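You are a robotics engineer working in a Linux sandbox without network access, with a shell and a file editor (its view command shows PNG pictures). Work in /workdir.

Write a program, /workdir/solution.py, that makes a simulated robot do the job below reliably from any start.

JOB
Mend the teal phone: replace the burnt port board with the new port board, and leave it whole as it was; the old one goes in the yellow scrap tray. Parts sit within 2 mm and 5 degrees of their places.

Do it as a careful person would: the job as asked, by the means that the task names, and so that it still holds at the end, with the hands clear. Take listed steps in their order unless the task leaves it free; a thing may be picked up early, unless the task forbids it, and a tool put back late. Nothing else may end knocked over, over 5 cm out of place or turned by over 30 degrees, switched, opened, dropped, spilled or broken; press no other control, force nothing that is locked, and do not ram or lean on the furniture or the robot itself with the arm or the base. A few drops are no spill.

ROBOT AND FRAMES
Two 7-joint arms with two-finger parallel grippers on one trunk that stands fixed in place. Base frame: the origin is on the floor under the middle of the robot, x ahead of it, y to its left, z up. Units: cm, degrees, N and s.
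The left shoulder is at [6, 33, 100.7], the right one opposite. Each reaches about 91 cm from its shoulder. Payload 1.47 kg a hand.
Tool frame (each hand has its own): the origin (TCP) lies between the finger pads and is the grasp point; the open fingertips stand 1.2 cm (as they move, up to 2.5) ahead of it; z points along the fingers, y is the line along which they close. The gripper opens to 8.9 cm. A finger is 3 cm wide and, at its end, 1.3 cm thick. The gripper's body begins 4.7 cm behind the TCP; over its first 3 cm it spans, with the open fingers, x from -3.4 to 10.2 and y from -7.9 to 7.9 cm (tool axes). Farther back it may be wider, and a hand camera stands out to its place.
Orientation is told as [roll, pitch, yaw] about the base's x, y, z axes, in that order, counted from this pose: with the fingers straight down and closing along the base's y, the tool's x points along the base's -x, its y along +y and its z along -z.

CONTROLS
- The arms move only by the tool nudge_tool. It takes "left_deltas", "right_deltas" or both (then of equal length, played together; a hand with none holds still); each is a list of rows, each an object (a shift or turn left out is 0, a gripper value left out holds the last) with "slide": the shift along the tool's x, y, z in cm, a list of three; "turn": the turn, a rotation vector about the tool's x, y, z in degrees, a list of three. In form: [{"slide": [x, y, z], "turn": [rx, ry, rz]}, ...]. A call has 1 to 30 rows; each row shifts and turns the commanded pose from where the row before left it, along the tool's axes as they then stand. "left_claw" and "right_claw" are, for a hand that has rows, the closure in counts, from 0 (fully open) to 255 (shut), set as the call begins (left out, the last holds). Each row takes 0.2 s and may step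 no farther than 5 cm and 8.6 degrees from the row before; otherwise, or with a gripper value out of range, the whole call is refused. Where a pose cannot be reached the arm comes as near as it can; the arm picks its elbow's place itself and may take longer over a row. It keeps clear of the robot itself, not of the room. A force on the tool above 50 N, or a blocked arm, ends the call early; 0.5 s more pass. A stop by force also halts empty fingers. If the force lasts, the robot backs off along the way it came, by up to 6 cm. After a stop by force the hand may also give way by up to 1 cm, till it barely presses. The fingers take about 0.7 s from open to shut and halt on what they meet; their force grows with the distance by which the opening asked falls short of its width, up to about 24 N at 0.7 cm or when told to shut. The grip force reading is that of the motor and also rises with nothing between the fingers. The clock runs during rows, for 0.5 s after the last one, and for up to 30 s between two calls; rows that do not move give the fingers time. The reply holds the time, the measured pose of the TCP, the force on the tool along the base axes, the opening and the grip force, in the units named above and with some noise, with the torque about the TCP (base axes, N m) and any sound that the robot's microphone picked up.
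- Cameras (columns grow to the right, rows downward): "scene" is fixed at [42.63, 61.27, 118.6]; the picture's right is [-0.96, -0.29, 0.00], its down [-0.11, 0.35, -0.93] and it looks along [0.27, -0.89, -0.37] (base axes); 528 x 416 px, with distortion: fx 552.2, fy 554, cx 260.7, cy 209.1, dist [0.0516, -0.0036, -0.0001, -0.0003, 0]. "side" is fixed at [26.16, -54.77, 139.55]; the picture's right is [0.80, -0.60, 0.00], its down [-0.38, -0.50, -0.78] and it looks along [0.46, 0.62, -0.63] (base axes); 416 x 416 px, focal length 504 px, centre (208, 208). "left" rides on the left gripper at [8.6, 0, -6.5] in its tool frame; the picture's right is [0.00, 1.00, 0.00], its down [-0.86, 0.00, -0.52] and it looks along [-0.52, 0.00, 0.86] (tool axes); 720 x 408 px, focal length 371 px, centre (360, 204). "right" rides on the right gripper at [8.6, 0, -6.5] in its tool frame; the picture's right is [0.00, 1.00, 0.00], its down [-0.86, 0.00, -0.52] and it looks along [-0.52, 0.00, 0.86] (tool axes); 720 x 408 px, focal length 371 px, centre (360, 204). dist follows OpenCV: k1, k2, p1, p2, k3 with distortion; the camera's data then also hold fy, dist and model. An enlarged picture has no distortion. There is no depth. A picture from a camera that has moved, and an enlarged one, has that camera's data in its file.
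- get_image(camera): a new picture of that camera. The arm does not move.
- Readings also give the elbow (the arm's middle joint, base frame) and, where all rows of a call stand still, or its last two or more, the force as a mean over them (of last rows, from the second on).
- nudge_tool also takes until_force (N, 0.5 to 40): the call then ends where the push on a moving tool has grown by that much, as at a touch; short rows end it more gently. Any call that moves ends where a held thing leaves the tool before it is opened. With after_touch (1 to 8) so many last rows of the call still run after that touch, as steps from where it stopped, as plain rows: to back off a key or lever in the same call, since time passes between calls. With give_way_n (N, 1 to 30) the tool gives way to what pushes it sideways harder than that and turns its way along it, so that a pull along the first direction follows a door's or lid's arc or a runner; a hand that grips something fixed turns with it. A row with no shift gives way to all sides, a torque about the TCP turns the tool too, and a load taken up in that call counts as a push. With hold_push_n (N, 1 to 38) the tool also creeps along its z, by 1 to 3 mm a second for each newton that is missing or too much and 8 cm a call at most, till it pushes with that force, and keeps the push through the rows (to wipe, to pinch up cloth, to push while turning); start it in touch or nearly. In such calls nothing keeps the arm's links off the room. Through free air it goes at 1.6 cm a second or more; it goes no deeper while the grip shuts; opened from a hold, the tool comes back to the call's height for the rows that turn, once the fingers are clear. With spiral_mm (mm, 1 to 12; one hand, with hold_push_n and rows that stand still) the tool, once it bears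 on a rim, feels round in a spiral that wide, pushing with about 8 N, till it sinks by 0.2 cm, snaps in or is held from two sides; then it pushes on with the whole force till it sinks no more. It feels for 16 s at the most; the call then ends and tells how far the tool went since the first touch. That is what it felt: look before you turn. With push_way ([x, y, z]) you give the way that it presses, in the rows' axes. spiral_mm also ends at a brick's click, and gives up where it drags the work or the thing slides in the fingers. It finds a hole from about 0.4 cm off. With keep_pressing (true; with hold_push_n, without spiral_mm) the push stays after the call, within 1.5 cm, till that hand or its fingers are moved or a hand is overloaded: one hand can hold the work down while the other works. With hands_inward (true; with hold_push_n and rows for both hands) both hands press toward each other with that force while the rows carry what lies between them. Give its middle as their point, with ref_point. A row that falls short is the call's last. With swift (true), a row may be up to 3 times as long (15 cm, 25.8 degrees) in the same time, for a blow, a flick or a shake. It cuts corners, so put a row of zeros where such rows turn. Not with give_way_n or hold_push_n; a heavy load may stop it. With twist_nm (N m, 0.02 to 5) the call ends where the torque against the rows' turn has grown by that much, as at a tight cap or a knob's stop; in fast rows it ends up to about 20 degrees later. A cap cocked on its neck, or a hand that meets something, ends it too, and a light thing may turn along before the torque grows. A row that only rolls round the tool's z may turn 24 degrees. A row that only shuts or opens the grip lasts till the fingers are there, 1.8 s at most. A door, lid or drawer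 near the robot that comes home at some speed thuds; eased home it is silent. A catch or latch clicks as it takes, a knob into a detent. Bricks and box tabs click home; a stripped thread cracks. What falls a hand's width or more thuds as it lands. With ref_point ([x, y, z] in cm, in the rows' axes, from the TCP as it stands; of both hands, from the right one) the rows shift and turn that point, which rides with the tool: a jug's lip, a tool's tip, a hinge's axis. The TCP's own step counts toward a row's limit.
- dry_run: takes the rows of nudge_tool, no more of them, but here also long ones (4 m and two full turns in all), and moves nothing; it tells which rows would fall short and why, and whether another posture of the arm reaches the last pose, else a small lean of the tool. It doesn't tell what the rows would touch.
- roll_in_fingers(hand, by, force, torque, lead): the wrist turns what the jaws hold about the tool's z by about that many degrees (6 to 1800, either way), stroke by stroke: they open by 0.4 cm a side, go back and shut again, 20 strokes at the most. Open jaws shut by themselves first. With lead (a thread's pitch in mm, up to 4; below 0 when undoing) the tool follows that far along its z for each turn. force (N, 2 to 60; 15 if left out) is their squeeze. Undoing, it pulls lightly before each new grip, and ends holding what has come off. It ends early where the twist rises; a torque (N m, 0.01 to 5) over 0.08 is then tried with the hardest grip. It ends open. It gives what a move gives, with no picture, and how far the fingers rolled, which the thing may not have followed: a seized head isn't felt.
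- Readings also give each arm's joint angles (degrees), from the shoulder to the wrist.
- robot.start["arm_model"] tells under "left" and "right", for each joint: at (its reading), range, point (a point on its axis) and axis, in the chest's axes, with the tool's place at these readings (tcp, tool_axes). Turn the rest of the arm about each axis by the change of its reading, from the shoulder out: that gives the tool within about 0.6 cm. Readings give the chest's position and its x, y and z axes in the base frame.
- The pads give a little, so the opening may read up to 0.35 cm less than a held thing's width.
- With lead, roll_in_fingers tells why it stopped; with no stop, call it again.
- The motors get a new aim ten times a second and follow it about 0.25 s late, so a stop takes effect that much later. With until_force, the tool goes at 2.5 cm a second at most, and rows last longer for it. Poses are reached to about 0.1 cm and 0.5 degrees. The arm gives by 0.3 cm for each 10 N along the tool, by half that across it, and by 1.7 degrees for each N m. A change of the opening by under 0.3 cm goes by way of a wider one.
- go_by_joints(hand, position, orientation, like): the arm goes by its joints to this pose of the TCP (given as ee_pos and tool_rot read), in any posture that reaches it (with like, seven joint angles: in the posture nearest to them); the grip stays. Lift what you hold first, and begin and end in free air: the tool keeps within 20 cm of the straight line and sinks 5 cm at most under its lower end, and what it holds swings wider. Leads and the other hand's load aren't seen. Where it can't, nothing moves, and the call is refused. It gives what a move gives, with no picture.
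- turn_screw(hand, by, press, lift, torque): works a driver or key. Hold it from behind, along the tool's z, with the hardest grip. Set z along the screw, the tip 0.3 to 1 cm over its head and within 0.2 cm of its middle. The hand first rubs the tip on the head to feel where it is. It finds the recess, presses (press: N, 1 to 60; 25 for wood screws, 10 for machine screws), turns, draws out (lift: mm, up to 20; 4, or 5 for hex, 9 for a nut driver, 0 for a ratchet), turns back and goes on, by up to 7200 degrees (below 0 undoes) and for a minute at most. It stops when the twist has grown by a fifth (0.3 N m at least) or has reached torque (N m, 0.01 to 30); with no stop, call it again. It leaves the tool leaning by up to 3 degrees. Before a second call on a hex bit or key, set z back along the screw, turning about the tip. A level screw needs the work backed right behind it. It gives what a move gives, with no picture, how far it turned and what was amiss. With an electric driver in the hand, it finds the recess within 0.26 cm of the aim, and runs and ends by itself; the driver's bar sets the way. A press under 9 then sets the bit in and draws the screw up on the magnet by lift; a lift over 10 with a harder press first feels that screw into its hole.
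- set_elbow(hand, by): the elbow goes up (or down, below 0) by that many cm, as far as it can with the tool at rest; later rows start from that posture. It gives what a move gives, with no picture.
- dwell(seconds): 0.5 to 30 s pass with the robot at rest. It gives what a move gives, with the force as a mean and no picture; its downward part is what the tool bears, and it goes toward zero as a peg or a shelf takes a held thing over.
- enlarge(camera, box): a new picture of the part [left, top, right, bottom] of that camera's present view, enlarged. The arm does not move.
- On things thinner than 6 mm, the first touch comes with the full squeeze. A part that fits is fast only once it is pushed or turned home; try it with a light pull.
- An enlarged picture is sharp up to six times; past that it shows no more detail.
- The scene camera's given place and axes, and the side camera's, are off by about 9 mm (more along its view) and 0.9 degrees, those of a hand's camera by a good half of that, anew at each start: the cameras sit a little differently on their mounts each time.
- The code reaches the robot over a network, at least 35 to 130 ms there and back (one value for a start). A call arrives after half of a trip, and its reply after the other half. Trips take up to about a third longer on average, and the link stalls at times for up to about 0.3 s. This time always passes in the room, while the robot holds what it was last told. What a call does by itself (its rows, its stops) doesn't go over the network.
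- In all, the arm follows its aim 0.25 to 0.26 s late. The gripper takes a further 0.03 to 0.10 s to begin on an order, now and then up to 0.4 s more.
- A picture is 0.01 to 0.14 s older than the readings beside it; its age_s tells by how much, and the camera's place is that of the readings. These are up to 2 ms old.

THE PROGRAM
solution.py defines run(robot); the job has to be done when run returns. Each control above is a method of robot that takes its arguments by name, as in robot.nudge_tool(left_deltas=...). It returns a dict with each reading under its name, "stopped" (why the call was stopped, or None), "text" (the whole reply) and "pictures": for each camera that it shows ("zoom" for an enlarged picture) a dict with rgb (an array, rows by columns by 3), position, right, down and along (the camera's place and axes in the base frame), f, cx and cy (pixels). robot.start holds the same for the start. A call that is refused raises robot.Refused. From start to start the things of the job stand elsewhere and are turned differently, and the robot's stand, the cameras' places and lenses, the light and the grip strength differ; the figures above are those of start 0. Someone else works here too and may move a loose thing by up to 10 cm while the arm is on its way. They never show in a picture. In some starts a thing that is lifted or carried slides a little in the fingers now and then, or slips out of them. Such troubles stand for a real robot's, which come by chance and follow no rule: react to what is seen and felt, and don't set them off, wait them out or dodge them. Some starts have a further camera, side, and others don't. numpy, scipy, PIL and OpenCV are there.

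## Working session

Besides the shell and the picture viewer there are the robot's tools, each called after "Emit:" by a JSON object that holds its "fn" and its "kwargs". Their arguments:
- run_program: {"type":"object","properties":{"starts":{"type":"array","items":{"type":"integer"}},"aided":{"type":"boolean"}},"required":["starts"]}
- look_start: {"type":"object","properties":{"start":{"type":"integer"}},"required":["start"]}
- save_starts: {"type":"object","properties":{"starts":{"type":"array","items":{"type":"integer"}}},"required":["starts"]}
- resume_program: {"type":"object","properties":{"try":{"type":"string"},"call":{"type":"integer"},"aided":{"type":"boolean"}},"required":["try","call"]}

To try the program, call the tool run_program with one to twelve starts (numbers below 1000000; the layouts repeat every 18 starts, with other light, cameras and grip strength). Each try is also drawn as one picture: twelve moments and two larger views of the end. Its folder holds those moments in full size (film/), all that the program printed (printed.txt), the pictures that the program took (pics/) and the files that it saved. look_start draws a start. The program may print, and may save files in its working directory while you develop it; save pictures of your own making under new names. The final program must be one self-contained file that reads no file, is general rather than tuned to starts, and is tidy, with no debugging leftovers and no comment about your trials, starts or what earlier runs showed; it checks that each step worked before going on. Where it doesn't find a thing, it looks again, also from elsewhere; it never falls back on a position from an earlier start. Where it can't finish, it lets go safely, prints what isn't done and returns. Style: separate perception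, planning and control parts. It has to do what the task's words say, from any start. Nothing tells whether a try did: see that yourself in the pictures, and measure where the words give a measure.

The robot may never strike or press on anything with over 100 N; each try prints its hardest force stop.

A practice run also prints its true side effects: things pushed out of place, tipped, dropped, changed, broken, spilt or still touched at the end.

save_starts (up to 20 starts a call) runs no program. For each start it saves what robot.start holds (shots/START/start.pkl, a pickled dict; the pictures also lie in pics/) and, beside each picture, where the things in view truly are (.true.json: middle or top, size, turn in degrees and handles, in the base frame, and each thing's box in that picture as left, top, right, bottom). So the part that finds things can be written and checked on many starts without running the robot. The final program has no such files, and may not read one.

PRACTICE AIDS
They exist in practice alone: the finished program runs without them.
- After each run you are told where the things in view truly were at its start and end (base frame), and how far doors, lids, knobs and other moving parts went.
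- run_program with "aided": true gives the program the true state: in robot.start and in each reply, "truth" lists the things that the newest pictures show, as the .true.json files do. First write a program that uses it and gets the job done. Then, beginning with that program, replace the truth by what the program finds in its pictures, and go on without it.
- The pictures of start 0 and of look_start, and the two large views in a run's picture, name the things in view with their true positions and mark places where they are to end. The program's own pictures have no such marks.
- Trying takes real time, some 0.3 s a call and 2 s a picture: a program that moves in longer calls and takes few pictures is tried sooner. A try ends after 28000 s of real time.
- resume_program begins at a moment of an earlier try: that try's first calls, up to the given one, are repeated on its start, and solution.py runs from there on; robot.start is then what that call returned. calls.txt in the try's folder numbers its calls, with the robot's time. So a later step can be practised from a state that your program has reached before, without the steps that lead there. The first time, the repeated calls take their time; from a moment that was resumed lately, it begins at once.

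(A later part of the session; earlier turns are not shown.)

```bash
cd /workdir && wc -l src/*.py && grep -v '    \. ' runs/029_start3/log.txt | tail -60; grep -c 'snap' runs/029_start4/log.txt
```

```text
  115 src/10_geometry.py
   53 src/15_robot.py
  109 src/20_shapes.py
   67 src/25_parts.py
  242 src/30_perception.py
  306 src/40_planning.py
  183 src/50_control.py
  118 src/60_scout.py
  112 src/70_mover.py
   82 src/90_job.py
 1387 total
   0.0 c0 p0 scan cover 8 0.59 [67.32  6.08 76.  ] y-90.0 t0.0 | 0.31 [74.93  4.56 70.  ] y-90.0 t0.0 | 0.27 [60.48  7.6  82.  ] y-90.0 t0.0 (3.3s)
   5.9 c1 p0 go_to right (38, 38, 103, 90) (0.0s)
   8.2 c2 p0 go_to left (52, 20, 100, 90) (0.0s)
  12.0 c4 p1 identify cover q0.88 [68.14  5.84 76.21] y-90.3 t0.0 eye [0.0, 0.0, 0.0, 0.0, 0.0, 0.0] TRUE [68.0, 6.0, 76.8] y-90 t0 (0.0s)
  37.3 c20 p9 calibrate_eye cover n9 q0.91 [68.    6.02 76.35] y-90.0 t0.0 eye [-0.405, 0.146, -0.101, -0.033, 0.544, -0.103] TRUE [68.0, 6.0, 76.8] y-90 t0 (2.1s)
  45.4 c24 p11 scan scrap tray 1 0.63 [73.75 -8.34 74.2 ] y30.0 t0.0 (0.2s)
  45.4 c24 p11 scan new board 3 0.36 [ 63.63 -13.09  75.4 ] y0.0 t0.0 | 0.19 [ 63.86 -10.56  75.4 ] y180.0 t0.0 | 0.11 [ 84.81 -28.29  75.4 ] y180.0 t0.0 (3.0s)
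  45.4 c24 p11 plan_move cover Aside Aside left w5.8 cost 2 tool [68.    6.02 78.57] yaw 270 lean [ 0. -0.] -> [68.   25.52 74.2 ] y-90.0 t0.0 (0.3s)
  75.1 c40 p14 identify cover q0.83 [68.16 25.6  74.2 ] y-90.1 t0.0 eye [-0.405, 0.146, -0.101, -0.033, 0.544, -0.103] TRUE [68.1, 25.6, 74.6] y-90 t0 (0.2s)
  75.1 c40 p14 advance DONE cover Aside  (0.3s)
  81.5 c44 p16 plan_move battery Aside Aside left w4.4 cost 2 tool [68.    6.43 78.94] yaw 270 lean [ 0. -0.] -> [60.5   6.02 74.2 ] y180.0 t0.0 (0.7s)
 108.8 c60 p19 identify battery q0.96 [60.51  6.02 74.21] y179.7 t0.0 eye [-0.405, 0.146, -0.101, -0.033, 0.544, -0.103] TRUE [60.5, 6.0, 74.5] y180 t0 (0.2s)
 108.8 c60 p19 advance DONE battery Aside  (0.2s)
 113.5 c64 p21 plan_move frame Aside NONE (0.5s)
 116.7 c65 p21 go_to left (52, 20, 100, 90) (0.0s)
 116.7 c65 p21 END real 130 cpu 12
3
```

```bash
cd /workdir && cat src/10_geometry.py src/15_robot.py src/20_shapes.py src/25_parts.py
```

```text
import contextlib
import itertools
import math
from collections import namedtuple

import cv2
import numpy as np
from scipy import ndimage
from scipy.spatial.transform import Rotation

# ======================================================================
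# Geometry: poses are 4 x 4 matrices, in cm and degrees
# ======================================================================

UP = np.array([0.0, 0.0, 1.0])
FINGERS_DOWN = np.diag([-1.0, 1.0, -1.0])


def turn(vector):
    return Rotation.from_rotvec(vector, degrees=True).as_matrix()


def turn_of(rotation):
    return Rotation.from_matrix(rotation).as_rotvec(degrees=True)


def pose(position=(0, 0, 0), rotation=np.eye(3)):
    result = np.eye(4)
    result[:3, :3], result[:3, 3] = rotation, position
    return result


def flat(x, y, z, yaw=0.0):
    return pose((x, y, z), turn(UP * yaw))


def inverse(frame):
    return pose(-frame[:3, :3].T @ frame[:3, 3], frame[:3, :3].T)


def apply(frame, points):
    return np.asarray(points, float) @ frame[:3, :3].T + frame[:3, 3]


def shifted(frame, vector):
    return pose(frame[:3, 3] + vector, frame[:3, :3])


def nudged(frame, change):
    """The frame shifted by change[:3] and turned by change[3:], in its own axes."""
    return frame @ pose(change[:3], turn(change[3:]))


def difference(frame, other):
    """The change that nudges frame onto other."""
    between = inverse(frame) @ other
    return np.r_[between[:3, 3], turn_of(between[:3, :3])]


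def yaw_of(frame):
    return math.degrees(math.atan2(frame[1, 0], frame[0, 0]))


def tilt_of(frame):
    return math.degrees(math.acos(np.clip(frame[2, 2], -1, 1)))


def norm(vector):
    return float(np.linalg.norm(vector))


def unit(vector):
    return np.asarray(vector, float) / max(norm(vector), 1e-9)


def swing(start, end):
    """The shortest rotation vector that takes one direction to another."""
    axis = np.cross(start, end)
    return unit(axis) * math.degrees(math.atan2(norm(axis), np.dot(start, end)))


def tool_rotation(yaw, lean=(0, 0, 0)):
    """Fingers down, turned by yaw about the vertical, then leant by a level rotation vector."""
    return turn(lean) @ turn(UP * yaw) @ FINGERS_DOWN


def yaw_and_lean(tool):
    lean = swing(-UP, tool[:3, 2])
    return yaw_of(turn(-lean) @ tool[:3, :3] @ FINGERS_DOWN), lean


def upright(tool):
    return pose(tool[:3, 3], tool_rotation(yaw_and_lean(tool)[0]))


def levelled(frame):
    """The frame without its tilt, whichever side is up."""
    up = frame[:3, 2] * np.sign(frame[2, 2])
    return pose(frame[:3, 3], turn(swing(up, UP)) @ frame[:3, :3])


def corners_of(boxes):
    return np.array([corner for box in boxes for corner in itertools.product(*box.T)])


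def boxes_meet(frame, boxes, other_frame, other_boxes):
    """Whether any box of one set cuts any of the other; a box is its lowest and its highest corner."""
    first, second = frame[:3, :3].T, other_frame[:3, :3].T
    axes = np.r_[first, second, np.cross(first[:, None], second).reshape(9, 3)]
    (middle, half), (other_middle, other_half) = (
        (apply(place, corners.mean(1)) @ axes.T, np.ptp(corners, axis=1) / 2 @ np.abs(axes @ place[:3, :3]).T)
        for place, corners in ((frame, boxes), (other_frame, other_boxes)))
    return bool((np.abs(middle[:, None] - other_middle) <= half[:, None] + other_half + 1e-9).all(2).any())


# ======================================================================
# The robot's build
# ======================================================================

CAMERA_MOUNT = pose((8.6, 0, -6.5), turn((0, -31.15, 0)) @ turn((0, 0, 90)))
CLEAR_SIGHT = (22, 0)
OPENINGS = (0, 1.9, 3.67, 4.68, 5.8, 6.47, 7.5, 8.9)
TIP_REACHES = (2.45, 2.51, 2.45, 2.34, 2.15, 1.99, 1.75, 1.24)
CLAW_COUNTS = (255, 200, 150, 120, 90, 70, 40, 0)
WIDE_OPEN = OPENINGS[-1]
FINGER_HALF_WIDTH, FINGER_THICKNESS = 1.45, 1.3
GRIPPER_BODY = np.array([[(-3.6, -8.1, -7.7), (10.4, 8.1, -4.5)], [(-5.5, -8.1, -25.0), (11.5, 8.1, -7.7)]])


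def tip_reach(opening):
    """How far the fingertips stand ahead of the TCP."""
    return float(np.interp(opening, OPENINGS, TIP_REACHES))


class Arm:
    """Which tool poses one arm can take."""

    def __init__(self, start, side):
        model = start["arm_model"][side]
        points = np.array(model["point"])
        wrist = np.array(model["tool_axes"]) @ (points[5] - model["tcp"])
        self.side = side
        self.sign = 1 if side == "left" else -1
        self.shoulder = start["chest position"] + points[0] @ np.array(start["chest axes"])
        self.length = norm(points[3] - points[0]) + norm(points[5] - points[3])
        self.wrist_back, self.wrist_aside = -wrist[2], norm(wrist[:2])

    def wound(self, yaw):
        """The yaw counted the way the last joint gets there."""
        return self.sign * ((self.sign * yaw + 15) % 360 - 15)

    def slack(self, tool):
        """The reach that is left at this pose, in cm; below 0 where the pose can't be taken."""
        if not 25 <= self.sign * self.wound(yaw_and_lean(tool)[0]) <= 305:
            return -99.0
        x, y, z = apply(inverse(tool), self.shoulder)
        return self.length - 0.3 - math.hypot(math.hypot(x, y) - self.wrist_aside, z + self.wrist_back)


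def finger_boxes(narrowest, widest, margin=0.0):
    """The room that the fingers take as they move between two openings, in the tool's frame."""
    inner, outer, tip = narrowest / 2, widest / 2 + FINGER_THICKNESS + margin, tip_reach(narrowest)
    half = FINGER_HALF_WIDTH + margin
    boxes = np.array([[(-half, inner, tip - 1.6), (half, outer, tip)],
                      [(-half, inner, -5.0), (half, outer + 1.1, tip - 1.6)]])
    return np.r_[boxes, np.sort(boxes * (1, -1, 1), axis=1)]


# ======================================================================
# What the things look like
# ======================================================================

Block = namedtuple("Block", "x y z colour corner", defaults=(None, 0.0))
Hold = namedtuple("Hold", "x y yaw width")


def shade(rgb):
    """Colour as two tints and a brightness, on a scale where light changes it little."""
    red, green, blue = np.moveaxis(np.log(np.asarray(rgb, np.float32) + 20), -1, 0)
    return np.stack([1.1 * (red - green), 0.9 * (blue - green), 0.18 * (red + green + blue)], -1)


def unlikeness(shades, model):
    """How far shades are from a model's shade; gloss may wash out nearly half of its tint."""
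    tint = model[..., :2]
    share = np.clip((shades[..., :2] * tint).sum(-1) / (np.square(tint).sum(-1) + 1e-6), 0.6, 1.1)
    return np.hypot(np.linalg.norm(shades[..., :2] - share[..., None] * tint, axis=-1), shades[..., 2] - model[..., 2])


def outline(block, spacing):
    """Points round a block, clear of its corners, each with its outward direction."""
    points, outward = [], []
    for across, along in ((0, 1), (1, 0)):
        low, high = block[along]
        clear = max(block.corner, 0.15 * min(high - low, 0.8))
        count = max(1, round((high - low - 2 * clear) / spacing))
        for place in low + clear + (high - low - 2 * clear) * (np.arange(count) + 0.5) / count:
            for edge, sign in zip(block[across], (-1, 1)):
                points.append(np.eye(3)[across] * edge + np.eye(3)[along] * place)
                outward.append(np.eye(3)[across] * sign)
    return np.array(points), np.array(outward)


def bounds(blocks):
    """The blocks' lowest and highest corners."""
    return np.array([block[:3] for block in blocks], float).transpose(0, 2, 1)


def screened(points, eye, boxes):
    """Which points have one of the boxes between them and the eye."""
    way = (eye - points)[:, None] + 1e-9
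    low, high = (boxes[:, 0] - points[:, None]) / way, (boxes[:, 1] - points[:, None]) / way
    return (np.maximum(np.minimum(low, high).max(2), 0) < np.maximum(low, high).min(2)).any(1)


class Shape:
    """A thing as blocks about the middle of its foot, with the holds by which it may be taken, best first.

    The first block has the thing's main colour. One with no height is a print; one with no colour only takes room.
    """

    def __init__(self, name, blocks, holds=()):
        self.name, self.holds = name, holds
        self.blocks = [block for block in blocks if block.colour]
        self.colours = list(dict.fromkeys(block.colour for block in self.blocks))
        self.boxes = bounds([block for block in blocks if block.z[1] > block.z[0]])
        self.low, self.high = self.boxes[:, 0].min(0), self.boxes[:, 1].max(0)
        self.middle = (self.low + self.high) / 2
        self.radius = norm(self.high - self.middle)
        self.corners = corners_of(np.array([(self.low, self.high)]))
        columns = []
        for block in self.blocks:
            points, outward = outline(block, min(0.3, self.radius / 16))
            printed = block.z[0] == block.z[1]
            for height, face in ((block.z[1], 1), (block.z[0], -1))[:1 if printed else 2]:
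                columns += [(point + UP * height, way, face, printed, shade(block.colour), len(points) ** -0.5)
                            for point, way in zip(points, outward)]
        self.points, self.outward, self.face, self.printed, self.shades, self.weights = map(np.array, zip(*columns))

    def side_up(self, flipped):
        """The thing's frame as it lies on a level surface at the origin."""
        return pose(UP * self.high[2], FINGERS_DOWN * (-1, -1, 1)) if flipped else np.eye(4)

    def centre(self, place):
        return apply(place, self.middle)

    def lowest(self, place):
        return apply(place, self.corners)[:, 2].min()

    def edges_seen_from(self, eye):
        """The edge points that show as a print's border or a block's silhouette."""
        to_eye = eye - self.points
        face_shows = to_eye[:, 2] * self.face > 0
        side_shows = (to_eye * self.outward).sum(1) > 0
        shows = np.where(self.printed, face_shows, face_shows != side_shows)
        just_outside = self.points + 0.02 * self.outward + 0.02 * UP * np.sign(to_eye[:, 2:])
        return np.flatnonzero(shows & ~screened(just_outside, eye, self.boxes))

    def stencil(self, cell, flipped):
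        """The view from above as weights, a layer for each colour.

        The first layer sums to one inside the outline, and counts against its colour in a ring round it.
        The other layers together sum to less than one, the more the larger their colours show.
        """
        steps = np.arange(-(count := math.ceil(self.radius / cell) + 3), count + 1) * cell
        x, y = np.meshgrid(steps, -steps if flipped else steps)
        layers = np.zeros((*x.shape, len(self.colours)), np.float32)
        for block in sorted(self.blocks, key=lambda block: -block.z[0] if flipped else block.z[1]):
            inside = (block.x[0] < x) & (x < block.x[1]) & (block.y[0] < y) & (y < block.y[1])
            layers[inside] = np.eye(len(self.colours))[self.colours.index(block.colour)]
        covered = layers.any(2)
        ring = ndimage.binary_dilation(covered, iterations=3) & ~ndimage.binary_dilation(covered)
        layers[..., 0] = layers[..., 0] / layers[..., 0].sum() - 2 * ring / ring.sum()
        layers[..., 1:] /= math.sqrt(layers[..., 1:].sum() * covered.sum()) + 1
        return layers


def mark(x, y, z, colour):
    return Block(x, y, (z, z), colour)


def mirrored(x, y, z):
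    """A colourless block and its mirror image across the x axis."""
    return [Block(x, y, z), Block(x, (-y[1], -y[0]), z)]


def port_board(name, base, metal, pad):
    return Shape(name, [
        Block((-0.8, 0.8), (-1.9, 1.9), (0, 0.11), base, 0.2),
        Block((-0.14, 0.78), (-0.68, 0.68), (0.11, 0.43), metal),
        Block((-0.77, -0.25), (-0.38, 0.38), (0.11, 0.42), metal),
        Block((0.01, 0.39), (1.11, 1.49), (0.11, 0.21), pad),
        Block((0.2, 0.5), (-1.6, -0.9), (0.11, 0.18), BLACK),
    ], [Hold(0, y, 90, 1.6) for y in (0, -1, 1)] + [Hold(x, 0, 0, 3.8) for x in (0, -1, 1)])


TEAL, BLACK, CREAM, WHITE = (45, 145, 135), (42, 42, 40), (225, 215, 180), (215, 212, 208)
GREY, ORANGE, COPPER, YELLOW = (92, 95, 93), (218, 145, 48), (228, 155, 85), (205, 158, 25)

COVER = Shape("cover", [
    Block((-6.19, 6.19), (-2.89, 2.89), (0, 0.8), TEAL, 0.7),
    mark((4.0, 5.49), (0.32, 2.1), 0.87, BLACK),
], [Hold(x, 0, 0, 5.8) for x in (0, -2, 2, -4, 4)])
BATTERY = Shape("battery", [
    mark((-1.97, 2.75), (-2.2, 2.2), 0.52, ORANGE),
    mark((-2.95, -1.97), (-2.19, 2.19), 0.52, CREAM),
    Block((-2.95, 2.95), (-2.2, 2.2), (0, 0.5)),
], [Hold(x, 0, 0, 4.4) for x in (0, -1.5, 1.5)] + [Hold(0, y, 90, 5.9) for y in (0, -1, 1)])
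FRAME = Shape("frame", [
    Block((-5.97, -3.48), (-2.61, 2.61), (0, 0.59), GREY, 0.5),
    Block((2.61, 5.97), (-2.61, 2.61), (0, 0.59), GREY, 0.5),
    Block((-3.48, 2.61), (-2.34, 2.34), (0.05, 0.13), GREY, 1.2),
    mark((-5.42, -4.02), (-1.9, -0.1), 0.635, CREAM),
    mark((-5.26, -4.18), (-1.73, -0.26), 0.635, BLACK),
    mark((3.77, 5.49), (-2.0, 0.21), 0.635, COPPER),
    *mirrored((-3.4, -2.4), (2.25, 2.45), (0, 0.4)), *mirrored((1.6, 2.6), (2.25, 2.45), (0, 0.4)),
], [Hold(x, 0, 0, 5.22) for x in (4.3, -4.7)])
NEW_BOARD = port_board("new board", (48, 95, 148), (215, 210, 200), (225, 190, 80))
BURNT_BOARD = port_board("burnt board", (62, 48, 40), (95, 80, 58), (150, 115, 45))
REST = Shape("board rest", [Block((-1.7, 1.7), (-2.9, 2.9), (0, 0.3), WHITE),
                            *mirrored((-0.45, 0.45), (0.75, 1.6), (0, 1.2))])
TRAY = Shape("scrap tray", [Block((-5, 5), (-4, 4), (0, 1.75), YELLOW, 0.8)])
TRAY_WALLS = bounds([*mirrored((-5, 5), (3.7, 4), (0, 1.8)), Block((-5, 5), (-4, 4), (0, 0.4)),
                     Block((-5, -4.7), (-4, 4), (0, 1.8)), Block((4.7, 5), (-4, 4), (0, 1.8))])
TRAY_FLOOR = 0.4

# The opened phone in its holder, in the frame of the cover as it sits on the phone.
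PHONE_HEIGHT = 2.15
PHONE = Shape("phone", [
    Block((-6.21, 6.21), (-2.9, 2.9), (-0.22, -0.04), BLACK, 0.7),
    mark((-1.83, 2.21), (-0.42, 2.02), 0, WHITE),
    mark((-4.03, 3.25), (-1.57, -0.83), 0, (215, 135, 50)),
    Block((3.25, 5.6), (-2.1, 2.1), (-0.05, 0.35)),
    *mirrored((-6.05, -3.9), (1.55, 2.15), (-0.05, 0.23)),
    Block((-5.9, 5.9), (-2.6, 2.6), (-0.2, -0.01)),
    Block((-7.5, 7.5), (-2.9, 2.9), (-1.4, -0.15)),
    Block((-8.45, 8.45), (-2.95, 2.95), (-2.2, -1.35)),
    Block((-10.35, 10.35), (-1.15, 1.15), (-2.2, -1.2)),
    Block((7.5, 10.0), (-0.6, 0.6), (-1.4, -0.2)),
])
SEATS = {COVER: flat(0, 0, 0), BATTERY: flat(-0.41, 0, 0.15), FRAME: flat(0, 0, 0),
         NEW_BOARD: flat(-4.97, 0, 0), BURNT_BOARD: flat(-4.97, 0, 0)}
```

```bash
cd /workdir && cat src/40_planning.py
```

```text
# ======================================================================
# Planning
# ======================================================================

FINGER_GAP = 0.5
Grip = namedtuple("Grip", "in_hand width cost")
Target = namedtuple("Target", "place cost")
Move = namedtuple("Move", "arm grip target goal", defaults=(None,))


class Bench:
    """Where the phone and the loose things were last seen."""

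    def __init__(self, phone):
        self.phone, self.level = phone, phone[2, 3] - PHONE_HEIGHT
        self.fast = {COVER, BATTERY, FRAME, BURNT_BOARD}
        self.places = {part: self.seat(part) for part in self.fast}
        self.mat = Mat(phone, self.level)
        self.failed_grips = []

    def seat(self, part):
        return self.phone @ SEATS[part]

    def note(self, thing, place):
        self.places[thing] = place
        if thing is NEW_BOARD and tilt_of(place) < 3 and abs(place[2, 3] - self.level - REST.high[2]) < 0.3:
            self.places[REST] = shifted(levelled(place), -UP * REST.high[2])

    def heights(self, thing):
        """The heights at which a thing may lie: on the mat, and a part also on something or on the phone."""
        return self.level + np.array([0, REST.high[2], PHONE_HEIGHT] if thing.holds else [0])

    def obstacles(self, but=None):
        """The boxes of everything but one thing, each set with its frame; the table comes first."""
        table = (flat(0, 0, self.level), np.array([[(0, -200, -10), (200, 200, 0)]], float))
        return [table, (self.phone, PHONE.boxes)] + [(place, TRAY_WALLS if thing is TRAY else thing.boxes)
                                                     for thing, place in self.places.items() if thing is not but]

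    def is_clear(self, frame, boxes, but):
        return not any(boxes_meet(frame, boxes, *obstacle) for obstacle in self.obstacles(but))

    def safe_height(self, but=None):
        """The height above which a thing may be carried anywhere."""
        return 0.6 + max(apply(place, corners_of(boxes))[:, 2].max() for place, boxes in self.obstacles(but))

    def room(self, but):
        """For each cell of the mat, how far it is from anything else; the back is left free for the hand."""
        grid = self.mat.grid
        bare = self.mat.bare & (grid[..., 0] < np.percentile(grid[self.mat.bare, 0], 99) - 2)
        for place, boxes in self.obstacles(but)[1:]:
            local = apply(inverse(levelled(place)), grid)[..., :2]
            bare &= ((local < boxes[:, 0, :2].min(0)) | (local > boxes[:, 1, :2].max(0))).any(2)
        return ndimage.distance_transform_edt(np.pad(bare, 1))[1:-1, 1:-1] * Mat.CELL


def viewpoint(arm, point, floor, distance, yaw, slant, sight=CLEAR_SIGHT):
    """A pose above the floor from which the hand's camera sees the point, or None.

    It is the one within reach that is nearest to the yaw and to the slant of the line of sight that are asked for.
    sight is that line's angle from the fingers' direction, toward them and sideways.
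    """
    line = turn((0, -sight[0], 0)) @ turn((sight[1], 0, 0)) @ UP
    options = itertools.product(range(30, 301, 15), range(-10, 41, 10))
    for yaw, slant in sorted(options, key=lambda option: abs(option[0] - yaw) + 3 * abs(option[1] - slant)):
        rotation = turn(UP * arm.sign * yaw) @ turn((0, sight[0] - slant, 0)) @ FINGERS_DOWN
        position = point - rotation @ (distance * line + CAMERA_MOUNT[:3, 3])
        tool = pose(np.maximum(position, (-np.inf, -np.inf, floor)), rotation)
        if arm.slack(tool) > 1.5:
            return tool
    return None


def lowest_point(part, grip, tool):
    """The height of the lowest point of the hand and of the part in it."""
    hand = apply(tool, corners_of(np.r_[finger_boxes(grip.width, grip.width + 2 * FINGER_GAP), GRIPPER_BODY]))
    return min(part.lowest(tool @ grip.in_hand), hand[:, 2].min())


def overhead(bench, part, grip, tool, more=0.0):
    """The tool's pose raised so that the part and the hand pass over everything."""
    return shifted(tool, UP * (max(bench.safe_height(part) - lowest_point(part, grip, tool), 1.0) + more))


def by_way_of_upright(tool):
    """A hand that leans far is turned about the vertical only once it is upright."""
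    return [upright(tool)] if norm(yaw_and_lean(tool)[1]) > 25 else []


def grips(part, flipped, pitches=(0, 7, -7, 20, -20, 35), rolls=(0, 4, -4, 10, -10)):
    """The ways to hold a part; each is a list of the same grip at lesser and lesser depth."""
    face = pose(UP * part.high[2]) if flipped else pose(rotation=FINGERS_DOWN)
    for (rank, hold), yaw, pitch, roll in itertools.product(enumerate(part.holds), (0, 180), pitches, rolls):
        foot = pose((hold.x, hold.y, 0)) @ face @ flat(0, 0, 0, hold.yaw + yaw)
        corner = FINGER_HALF_WIDTH * np.clip(pitch / 30, -1, 1)
        sunk = (FINGER_HALF_WIDTH - abs(corner)) * abs(math.sin(math.radians(pitch)))
        tips = pose(rotation=turn((roll, 0, 0)) @ turn((0, pitch, 0))) @ pose((corner, 0, -tip_reach(hold.width)))
        cost = 6 * (rank > 0) + rank + abs(pitch) + 2 * abs(roll)
        yield [Grip(inverse(foot @ pose(-UP * (rise + sunk)) @ tips), hold.width, cost + 30 * rise)
               for rise in np.arange(0.07, part.high[2] * 0.4 + 0.01, 0.07)]


def grip_cost(bench, arm, part, place, grip):
    """How awkward it is to hold the part so at this place; infinite where it can't be done."""
    tool = place @ inverse(grip.in_hand)
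    slack, widths = arm.slack(tool), (grip.width, grip.width + 2 * FINGER_GAP)
    if slack < 0.3 or not bench.is_clear(tool, np.r_[finger_boxes(*widths), GRIPPER_BODY], part):
        return math.inf
    tight = not bench.is_clear(tool, finger_boxes(*widths, margin=0.3), part)
    failures = sum((np.abs(difference(tool, failed)) < (0.4, 0.4, 0.4, 5, 5, 10)).all()
                   for failed in bench.failed_grips)
    return 3 * max(0, 2.5 - slack) + 4 * tight + 5 * failures


def pick_ups(bench, arms, part, options):
    """The cheapest grips by which the part can be taken where it lies; arms gives each arm's own cost."""
    place, ways = bench.places[part], []
    for arm, arm_cost in arms.items():
        own = []
        for depths in sorted(options, key=lambda depths: depths[0].cost):
            if len(own) < 20 and arm.slack(place @ inverse(depths[0].in_hand)) > 0:
                costs = ((grip_cost(bench, arm, part, place, grip), grip) for grip in depths)
                own += itertools.islice(((arm_cost + grip.cost + cost, arm, grip)
                                         for cost, grip in costs if cost < math.inf), 1)
        ways += own
    return sorted(ways, key=lambda way: way[0])


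def best_move(bench, part, ways, targets):
    """The cheapest way to carry the part to one of the targets in one go, or None."""
    best, lowest = None, math.inf
    for (pick_cost, arm, grip), target in sorted(itertools.product(ways, targets),
                                                 key=lambda pair: pair[0][0] + pair[1].cost):
        if pick_cost + target.cost >= lowest:
            break
        yaws = [arm.wound(yaw_and_lean(place @ inverse(grip.in_hand))[0])
                for place in (bench.places[part], target.place)]
        cost = pick_cost + target.cost + 0.04 * abs(yaws[1] - yaws[0])
        if cost < lowest and (cost := cost + grip_cost(bench, arm, part, target.place, grip)) < lowest:
            best, lowest = Move(arm, grip, target.place), cost
    return best


def mat_spots(bench, part, yaws):
    """Places on the bare mat with room for the part and the fingers, the same side up as it lies now."""
    place, room, hold = bench.places[part], bench.room(part), part.holds[0]
    half = part.high[:2] + np.abs(turn(UP * hold.yaw)[:2, 1]) * (FINGER_GAP + FINGER_THICKNESS)
    cells, side_up = ground_grid((0, 0), norm(half), Mat.CELL, 0), part.side_up(place[2, 2] < 0)
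    for yaw in yaws:
        footprint = (np.abs(cells @ turn(UP * yaw))[..., :2] <= half).all(2)
        margins = ndimage.minimum_filter(room, footprint=footprint, mode="constant")[::3, ::3]
        for point, margin in zip(bench.mat.grid[::3, ::3][margins > 0.6], margins[margins > 0.6]):
            yield Target(flat(*point, yaw) @ side_up, norm(point[:2] - place[:2, 3]) + 2.5 * max(0, 3 - margin))


def cheapest(targets, condition, count=60):
    return list(itertools.islice(filter(condition, sorted(targets, key=lambda target: target.cost)), count))


def reach_test(part, flipped):
    """A test whether an arm easily reaches the part's best hold, with one and the same grip, at several places."""
    tools = [inverse(depths[0].in_hand) for depths in itertools.islice(grips(part, flipped, [0], [0]), 2)]
    return lambda arm, *places: any(all(arm.slack(place @ tool) > 1.5 for place in places) for tool in tools)


class Aside:
    """The goal of lying flat on the mat."""

    words = "onto the mat"

    def __init__(self, bench, part):
        self.bench, self.part, self.things = bench, part, [part]

    def is_met(self):
        place = self.bench.places[self.part]
        return abs(place[2, 2]) > 0.998 and abs(self.part.lowest(place) - self.bench.level) < 0.25

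    def targets(self, arms):
        """Spots from which the same hand can put the part back, or else any that it reaches."""
        bench, part = self.bench, self.part
        spots = [Target(spot.place, spot.cost + 3 * (turned != 0))
                 for turned in (0, 90, -90) for spot in mat_spots(bench, part, [yaw_of(bench.phone) + turned])]
        reaches = reach_test(part, bench.places[part][2, 2] < 0)
        return (cheapest(spots, lambda spot: any(reaches(arm, spot.place, bench.seat(part)) for arm in arms))
                or cheapest(spots, lambda spot: any(reaches(arm, spot.place) for arm in arms)))


class InTray(Aside):
    """The goal of lying in the scrap tray."""

    words = "into the scrap tray"

    def __init__(self, bench, part):
        super().__init__(bench, part)
        self.things = [TRAY, part]

    def is_met(self):
        corners = apply(inverse(self.bench.places[TRAY]) @ self.bench.places[self.part], self.part.corners)
        return (np.abs(corners[:, :2]) < TRAY.high[:2] - 0.1).all() and corners[:, 2].min() < TRAY_FLOOR + 0.3

    def targets(self, arms):
        side_up = self.part.side_up(self.bench.places[self.part][2, 2] < 0)
        return [Target(self.bench.places[TRAY] @ flat(x, y, TRAY_FLOOR, yaw) @ side_up, 3 * math.hypot(x, y))
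                for x, y in ((0, 0), (1.5, 0), (-1.5, 0), (0, 0.8), (0, -0.8)) for yaw in range(0, 360, 45)]


class InSeat(Aside):
    """The goal of sitting in its place in the phone; all parts but the board snap in."""

    words = "into its place"

    def is_within(self, *limits):
        return (np.abs(difference(self.bench.seat(self.part), self.bench.places[self.part])) < limits).all()

    def is_met(self):
        if self.part is NEW_BOARD:
            return self.is_within(0.12, 0.12, 0.12, 2, 2, 3)
        return self.part in self.bench.fast and self.is_within(0.2, 0.2, 0.2, 3, 3, 3)

    def targets(self, arms):
        return [Target(self.bench.seat(self.part), 0)]


def plan_relay(bench, arms, part, ways, goals):
    """A move to a place on the mat from which one of the arms can go on to a goal, or as near one as it gets."""
    able, reaches = {arm for _, arm, _ in ways}, reach_test(part, bench.places[part][2, 2] < 0)
    spots = [Target(spot.place, spot.cost + 1.2 * norm(spot.place[:2, 3] - goals[0].place[:2, 3]))
             for spot in mat_spots(bench, part, range(0, 360, 45))]
    spots = [spot for spot in spots if any(reaches(arm, spot.place) for arm in able)]
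    onward = cheapest(spots, lambda spot: any(reaches(arm, spot.place, goal.place) for arm in arms for goal in goals))
    return best_move(bench, part, ways, onward or cheapest(spots, lambda spot: any(
        reaches(arm, spot.place) and arm.slack(pose(goals[0].place[:3, 3], tool_rotation(180))) > -4 for arm in arms)))


def plan_drag(bench, arms, part, target):
    """A move that slides the part to the target under the shut fingertips, or None."""
    place = bench.places[part]
    top = part.centre(place) + UP * (part.high[2] / 2 / max(abs(place[2, 2]), 0.5) + tip_reach(0))
    fingers, options = np.r_[finger_boxes(0, 0), GRIPPER_BODY], []
    for (arm, arm_cost), x, y, yaw in itertools.product(arms.items(), (0, -1, 1), (0, -1, 1), range(45, 300, 45)):
        tool = pose(top + levelled(place)[:3, :3] @ (x, y, 0), tool_rotation(arm.sign * yaw))
        grip = Grip(inverse(tool) @ levelled(place), 0.0, arm_cost + 5 * math.hypot(x, y) + 0.01 * abs(yaw - 180))
        if min(arm.slack(tool), arm.slack(target @ inverse(grip.in_hand))) > 0.3 and bench.is_clear(tool, fingers, part):
            options.append(Move(arm, grip, target))
    return min(options, key=lambda move: move.grip.cost, default=None)


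def open_ground(bench, part):
    """The nearest place with room for the fingers that the part can slide to: on the phone, the tray or the mat."""
    place = levelled(bench.places[part])
    if part.lowest(bench.places[part]) > bench.level + PHONE_HEIGHT - 0.3:
        middle = bench.phone[:2, 3]
    elif (np.abs(apply(inverse(bench.places[TRAY]), place[:3, 3])[:2]) < TRAY.high[:2]).all():
        middle = bench.places[TRAY][:2, 3]
    else:
        spots = list(mat_spots(bench, part, [yaw_of(place)]))
        middle = min(spots, key=lambda spot: spot.cost).place[:2, 3] if spots else place[:2, 3]
    return pose((*middle, place[2, 3]), place[:3, :3])


def stands(bench, arm, part, grip):
    """Places where a part that was taken upside down leans past the vertical, so that it topples the right way up."""
    room = bench.room(part)[::4, ::4]
    for yaw in (40, 65, 90, 270, 295):
        tool = pose(rotation=turn(UP * arm.sign * yaw) @ turn((0, -43, 0)) @ FINGERS_DOWN)
        foot = (*part.centre(tool @ grip.in_hand)[:2], lowest_point(part, grip, tool) - 0.1)
        for point in bench.mat.grid[::4, ::4][room > 2 * part.radius]:
            yield Target(shifted(tool @ grip.in_hand, point - foot), norm(point[:2] - bench.places[part][:2, 3]))


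def plan_turn_over(bench, arms, part, ways):
    """A move that turns the part right side up, or else one to a place that leaves the leaning hand room for it."""
    def reaching_out(arm, place, grip):
        tool = place @ inverse(grip.in_hand)
        return tool[:2, 2] @ unit(tool[:2, 3] - arm.shoulder[:2]) > 0.3

    options = sorted(grips(part, True, [62], [0]), key=lambda depths: -apply(depths[0].in_hand, part.middle)[2])
    options = [depths for depths in options if depths[0].width == part.holds[0].width][:2]
    for way in pick_ups(bench, arms, part, options):
        _, arm, grip = way
        if reaching_out(arm, bench.places[part], grip):
            if move := best_move(bench, part, [way], list(stands(bench, arm, part, grip))):
                return move
    return best_move(bench, part, ways, cheapest(mat_spots(bench, part, range(0, 360, 45)), lambda spot: any(
        reaching_out(arm, spot.place, depths[0]) and grip_cost(bench, arm, part, spot.place, depths[0]) < 1
        for arm in arms for depths in options), count=12))


def plan_move(bench, arms, goal):
    """The part's next move, with the goal if it leads straight there; None if there is no way."""
    part, place = goal.part, bench.places[goal.part]
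    to_seat, flipped = isinstance(goal, InSeat), place[2, 2] < 0
    if to_seat and part is NEW_BOARD and goal.is_within(0.6, 0.6, 0.4, 12, 12, 12):
        if move := plan_drag(bench, arms, part, bench.seat(part)):
            return move._replace(goal=goal)
    ways = pick_ups(bench, arms, part, list(grips(part, flipped)))
    if not ways:
        return plan_drag(bench, arms, part, open_ground(bench, part))
    if to_seat and flipped:
        return plan_turn_over(bench, arms, part, ways)
    targets = goal.targets({arm for _, arm, _ in ways})
    square = [way for way in ways if not to_seat or way[2].in_hand[2, 2] < -0.98]
    if move := best_move(bench, part, square, targets):
        return move._replace(goal=goal)
    return plan_relay(bench, arms, part, ways, targets[:8]) if targets else None
```

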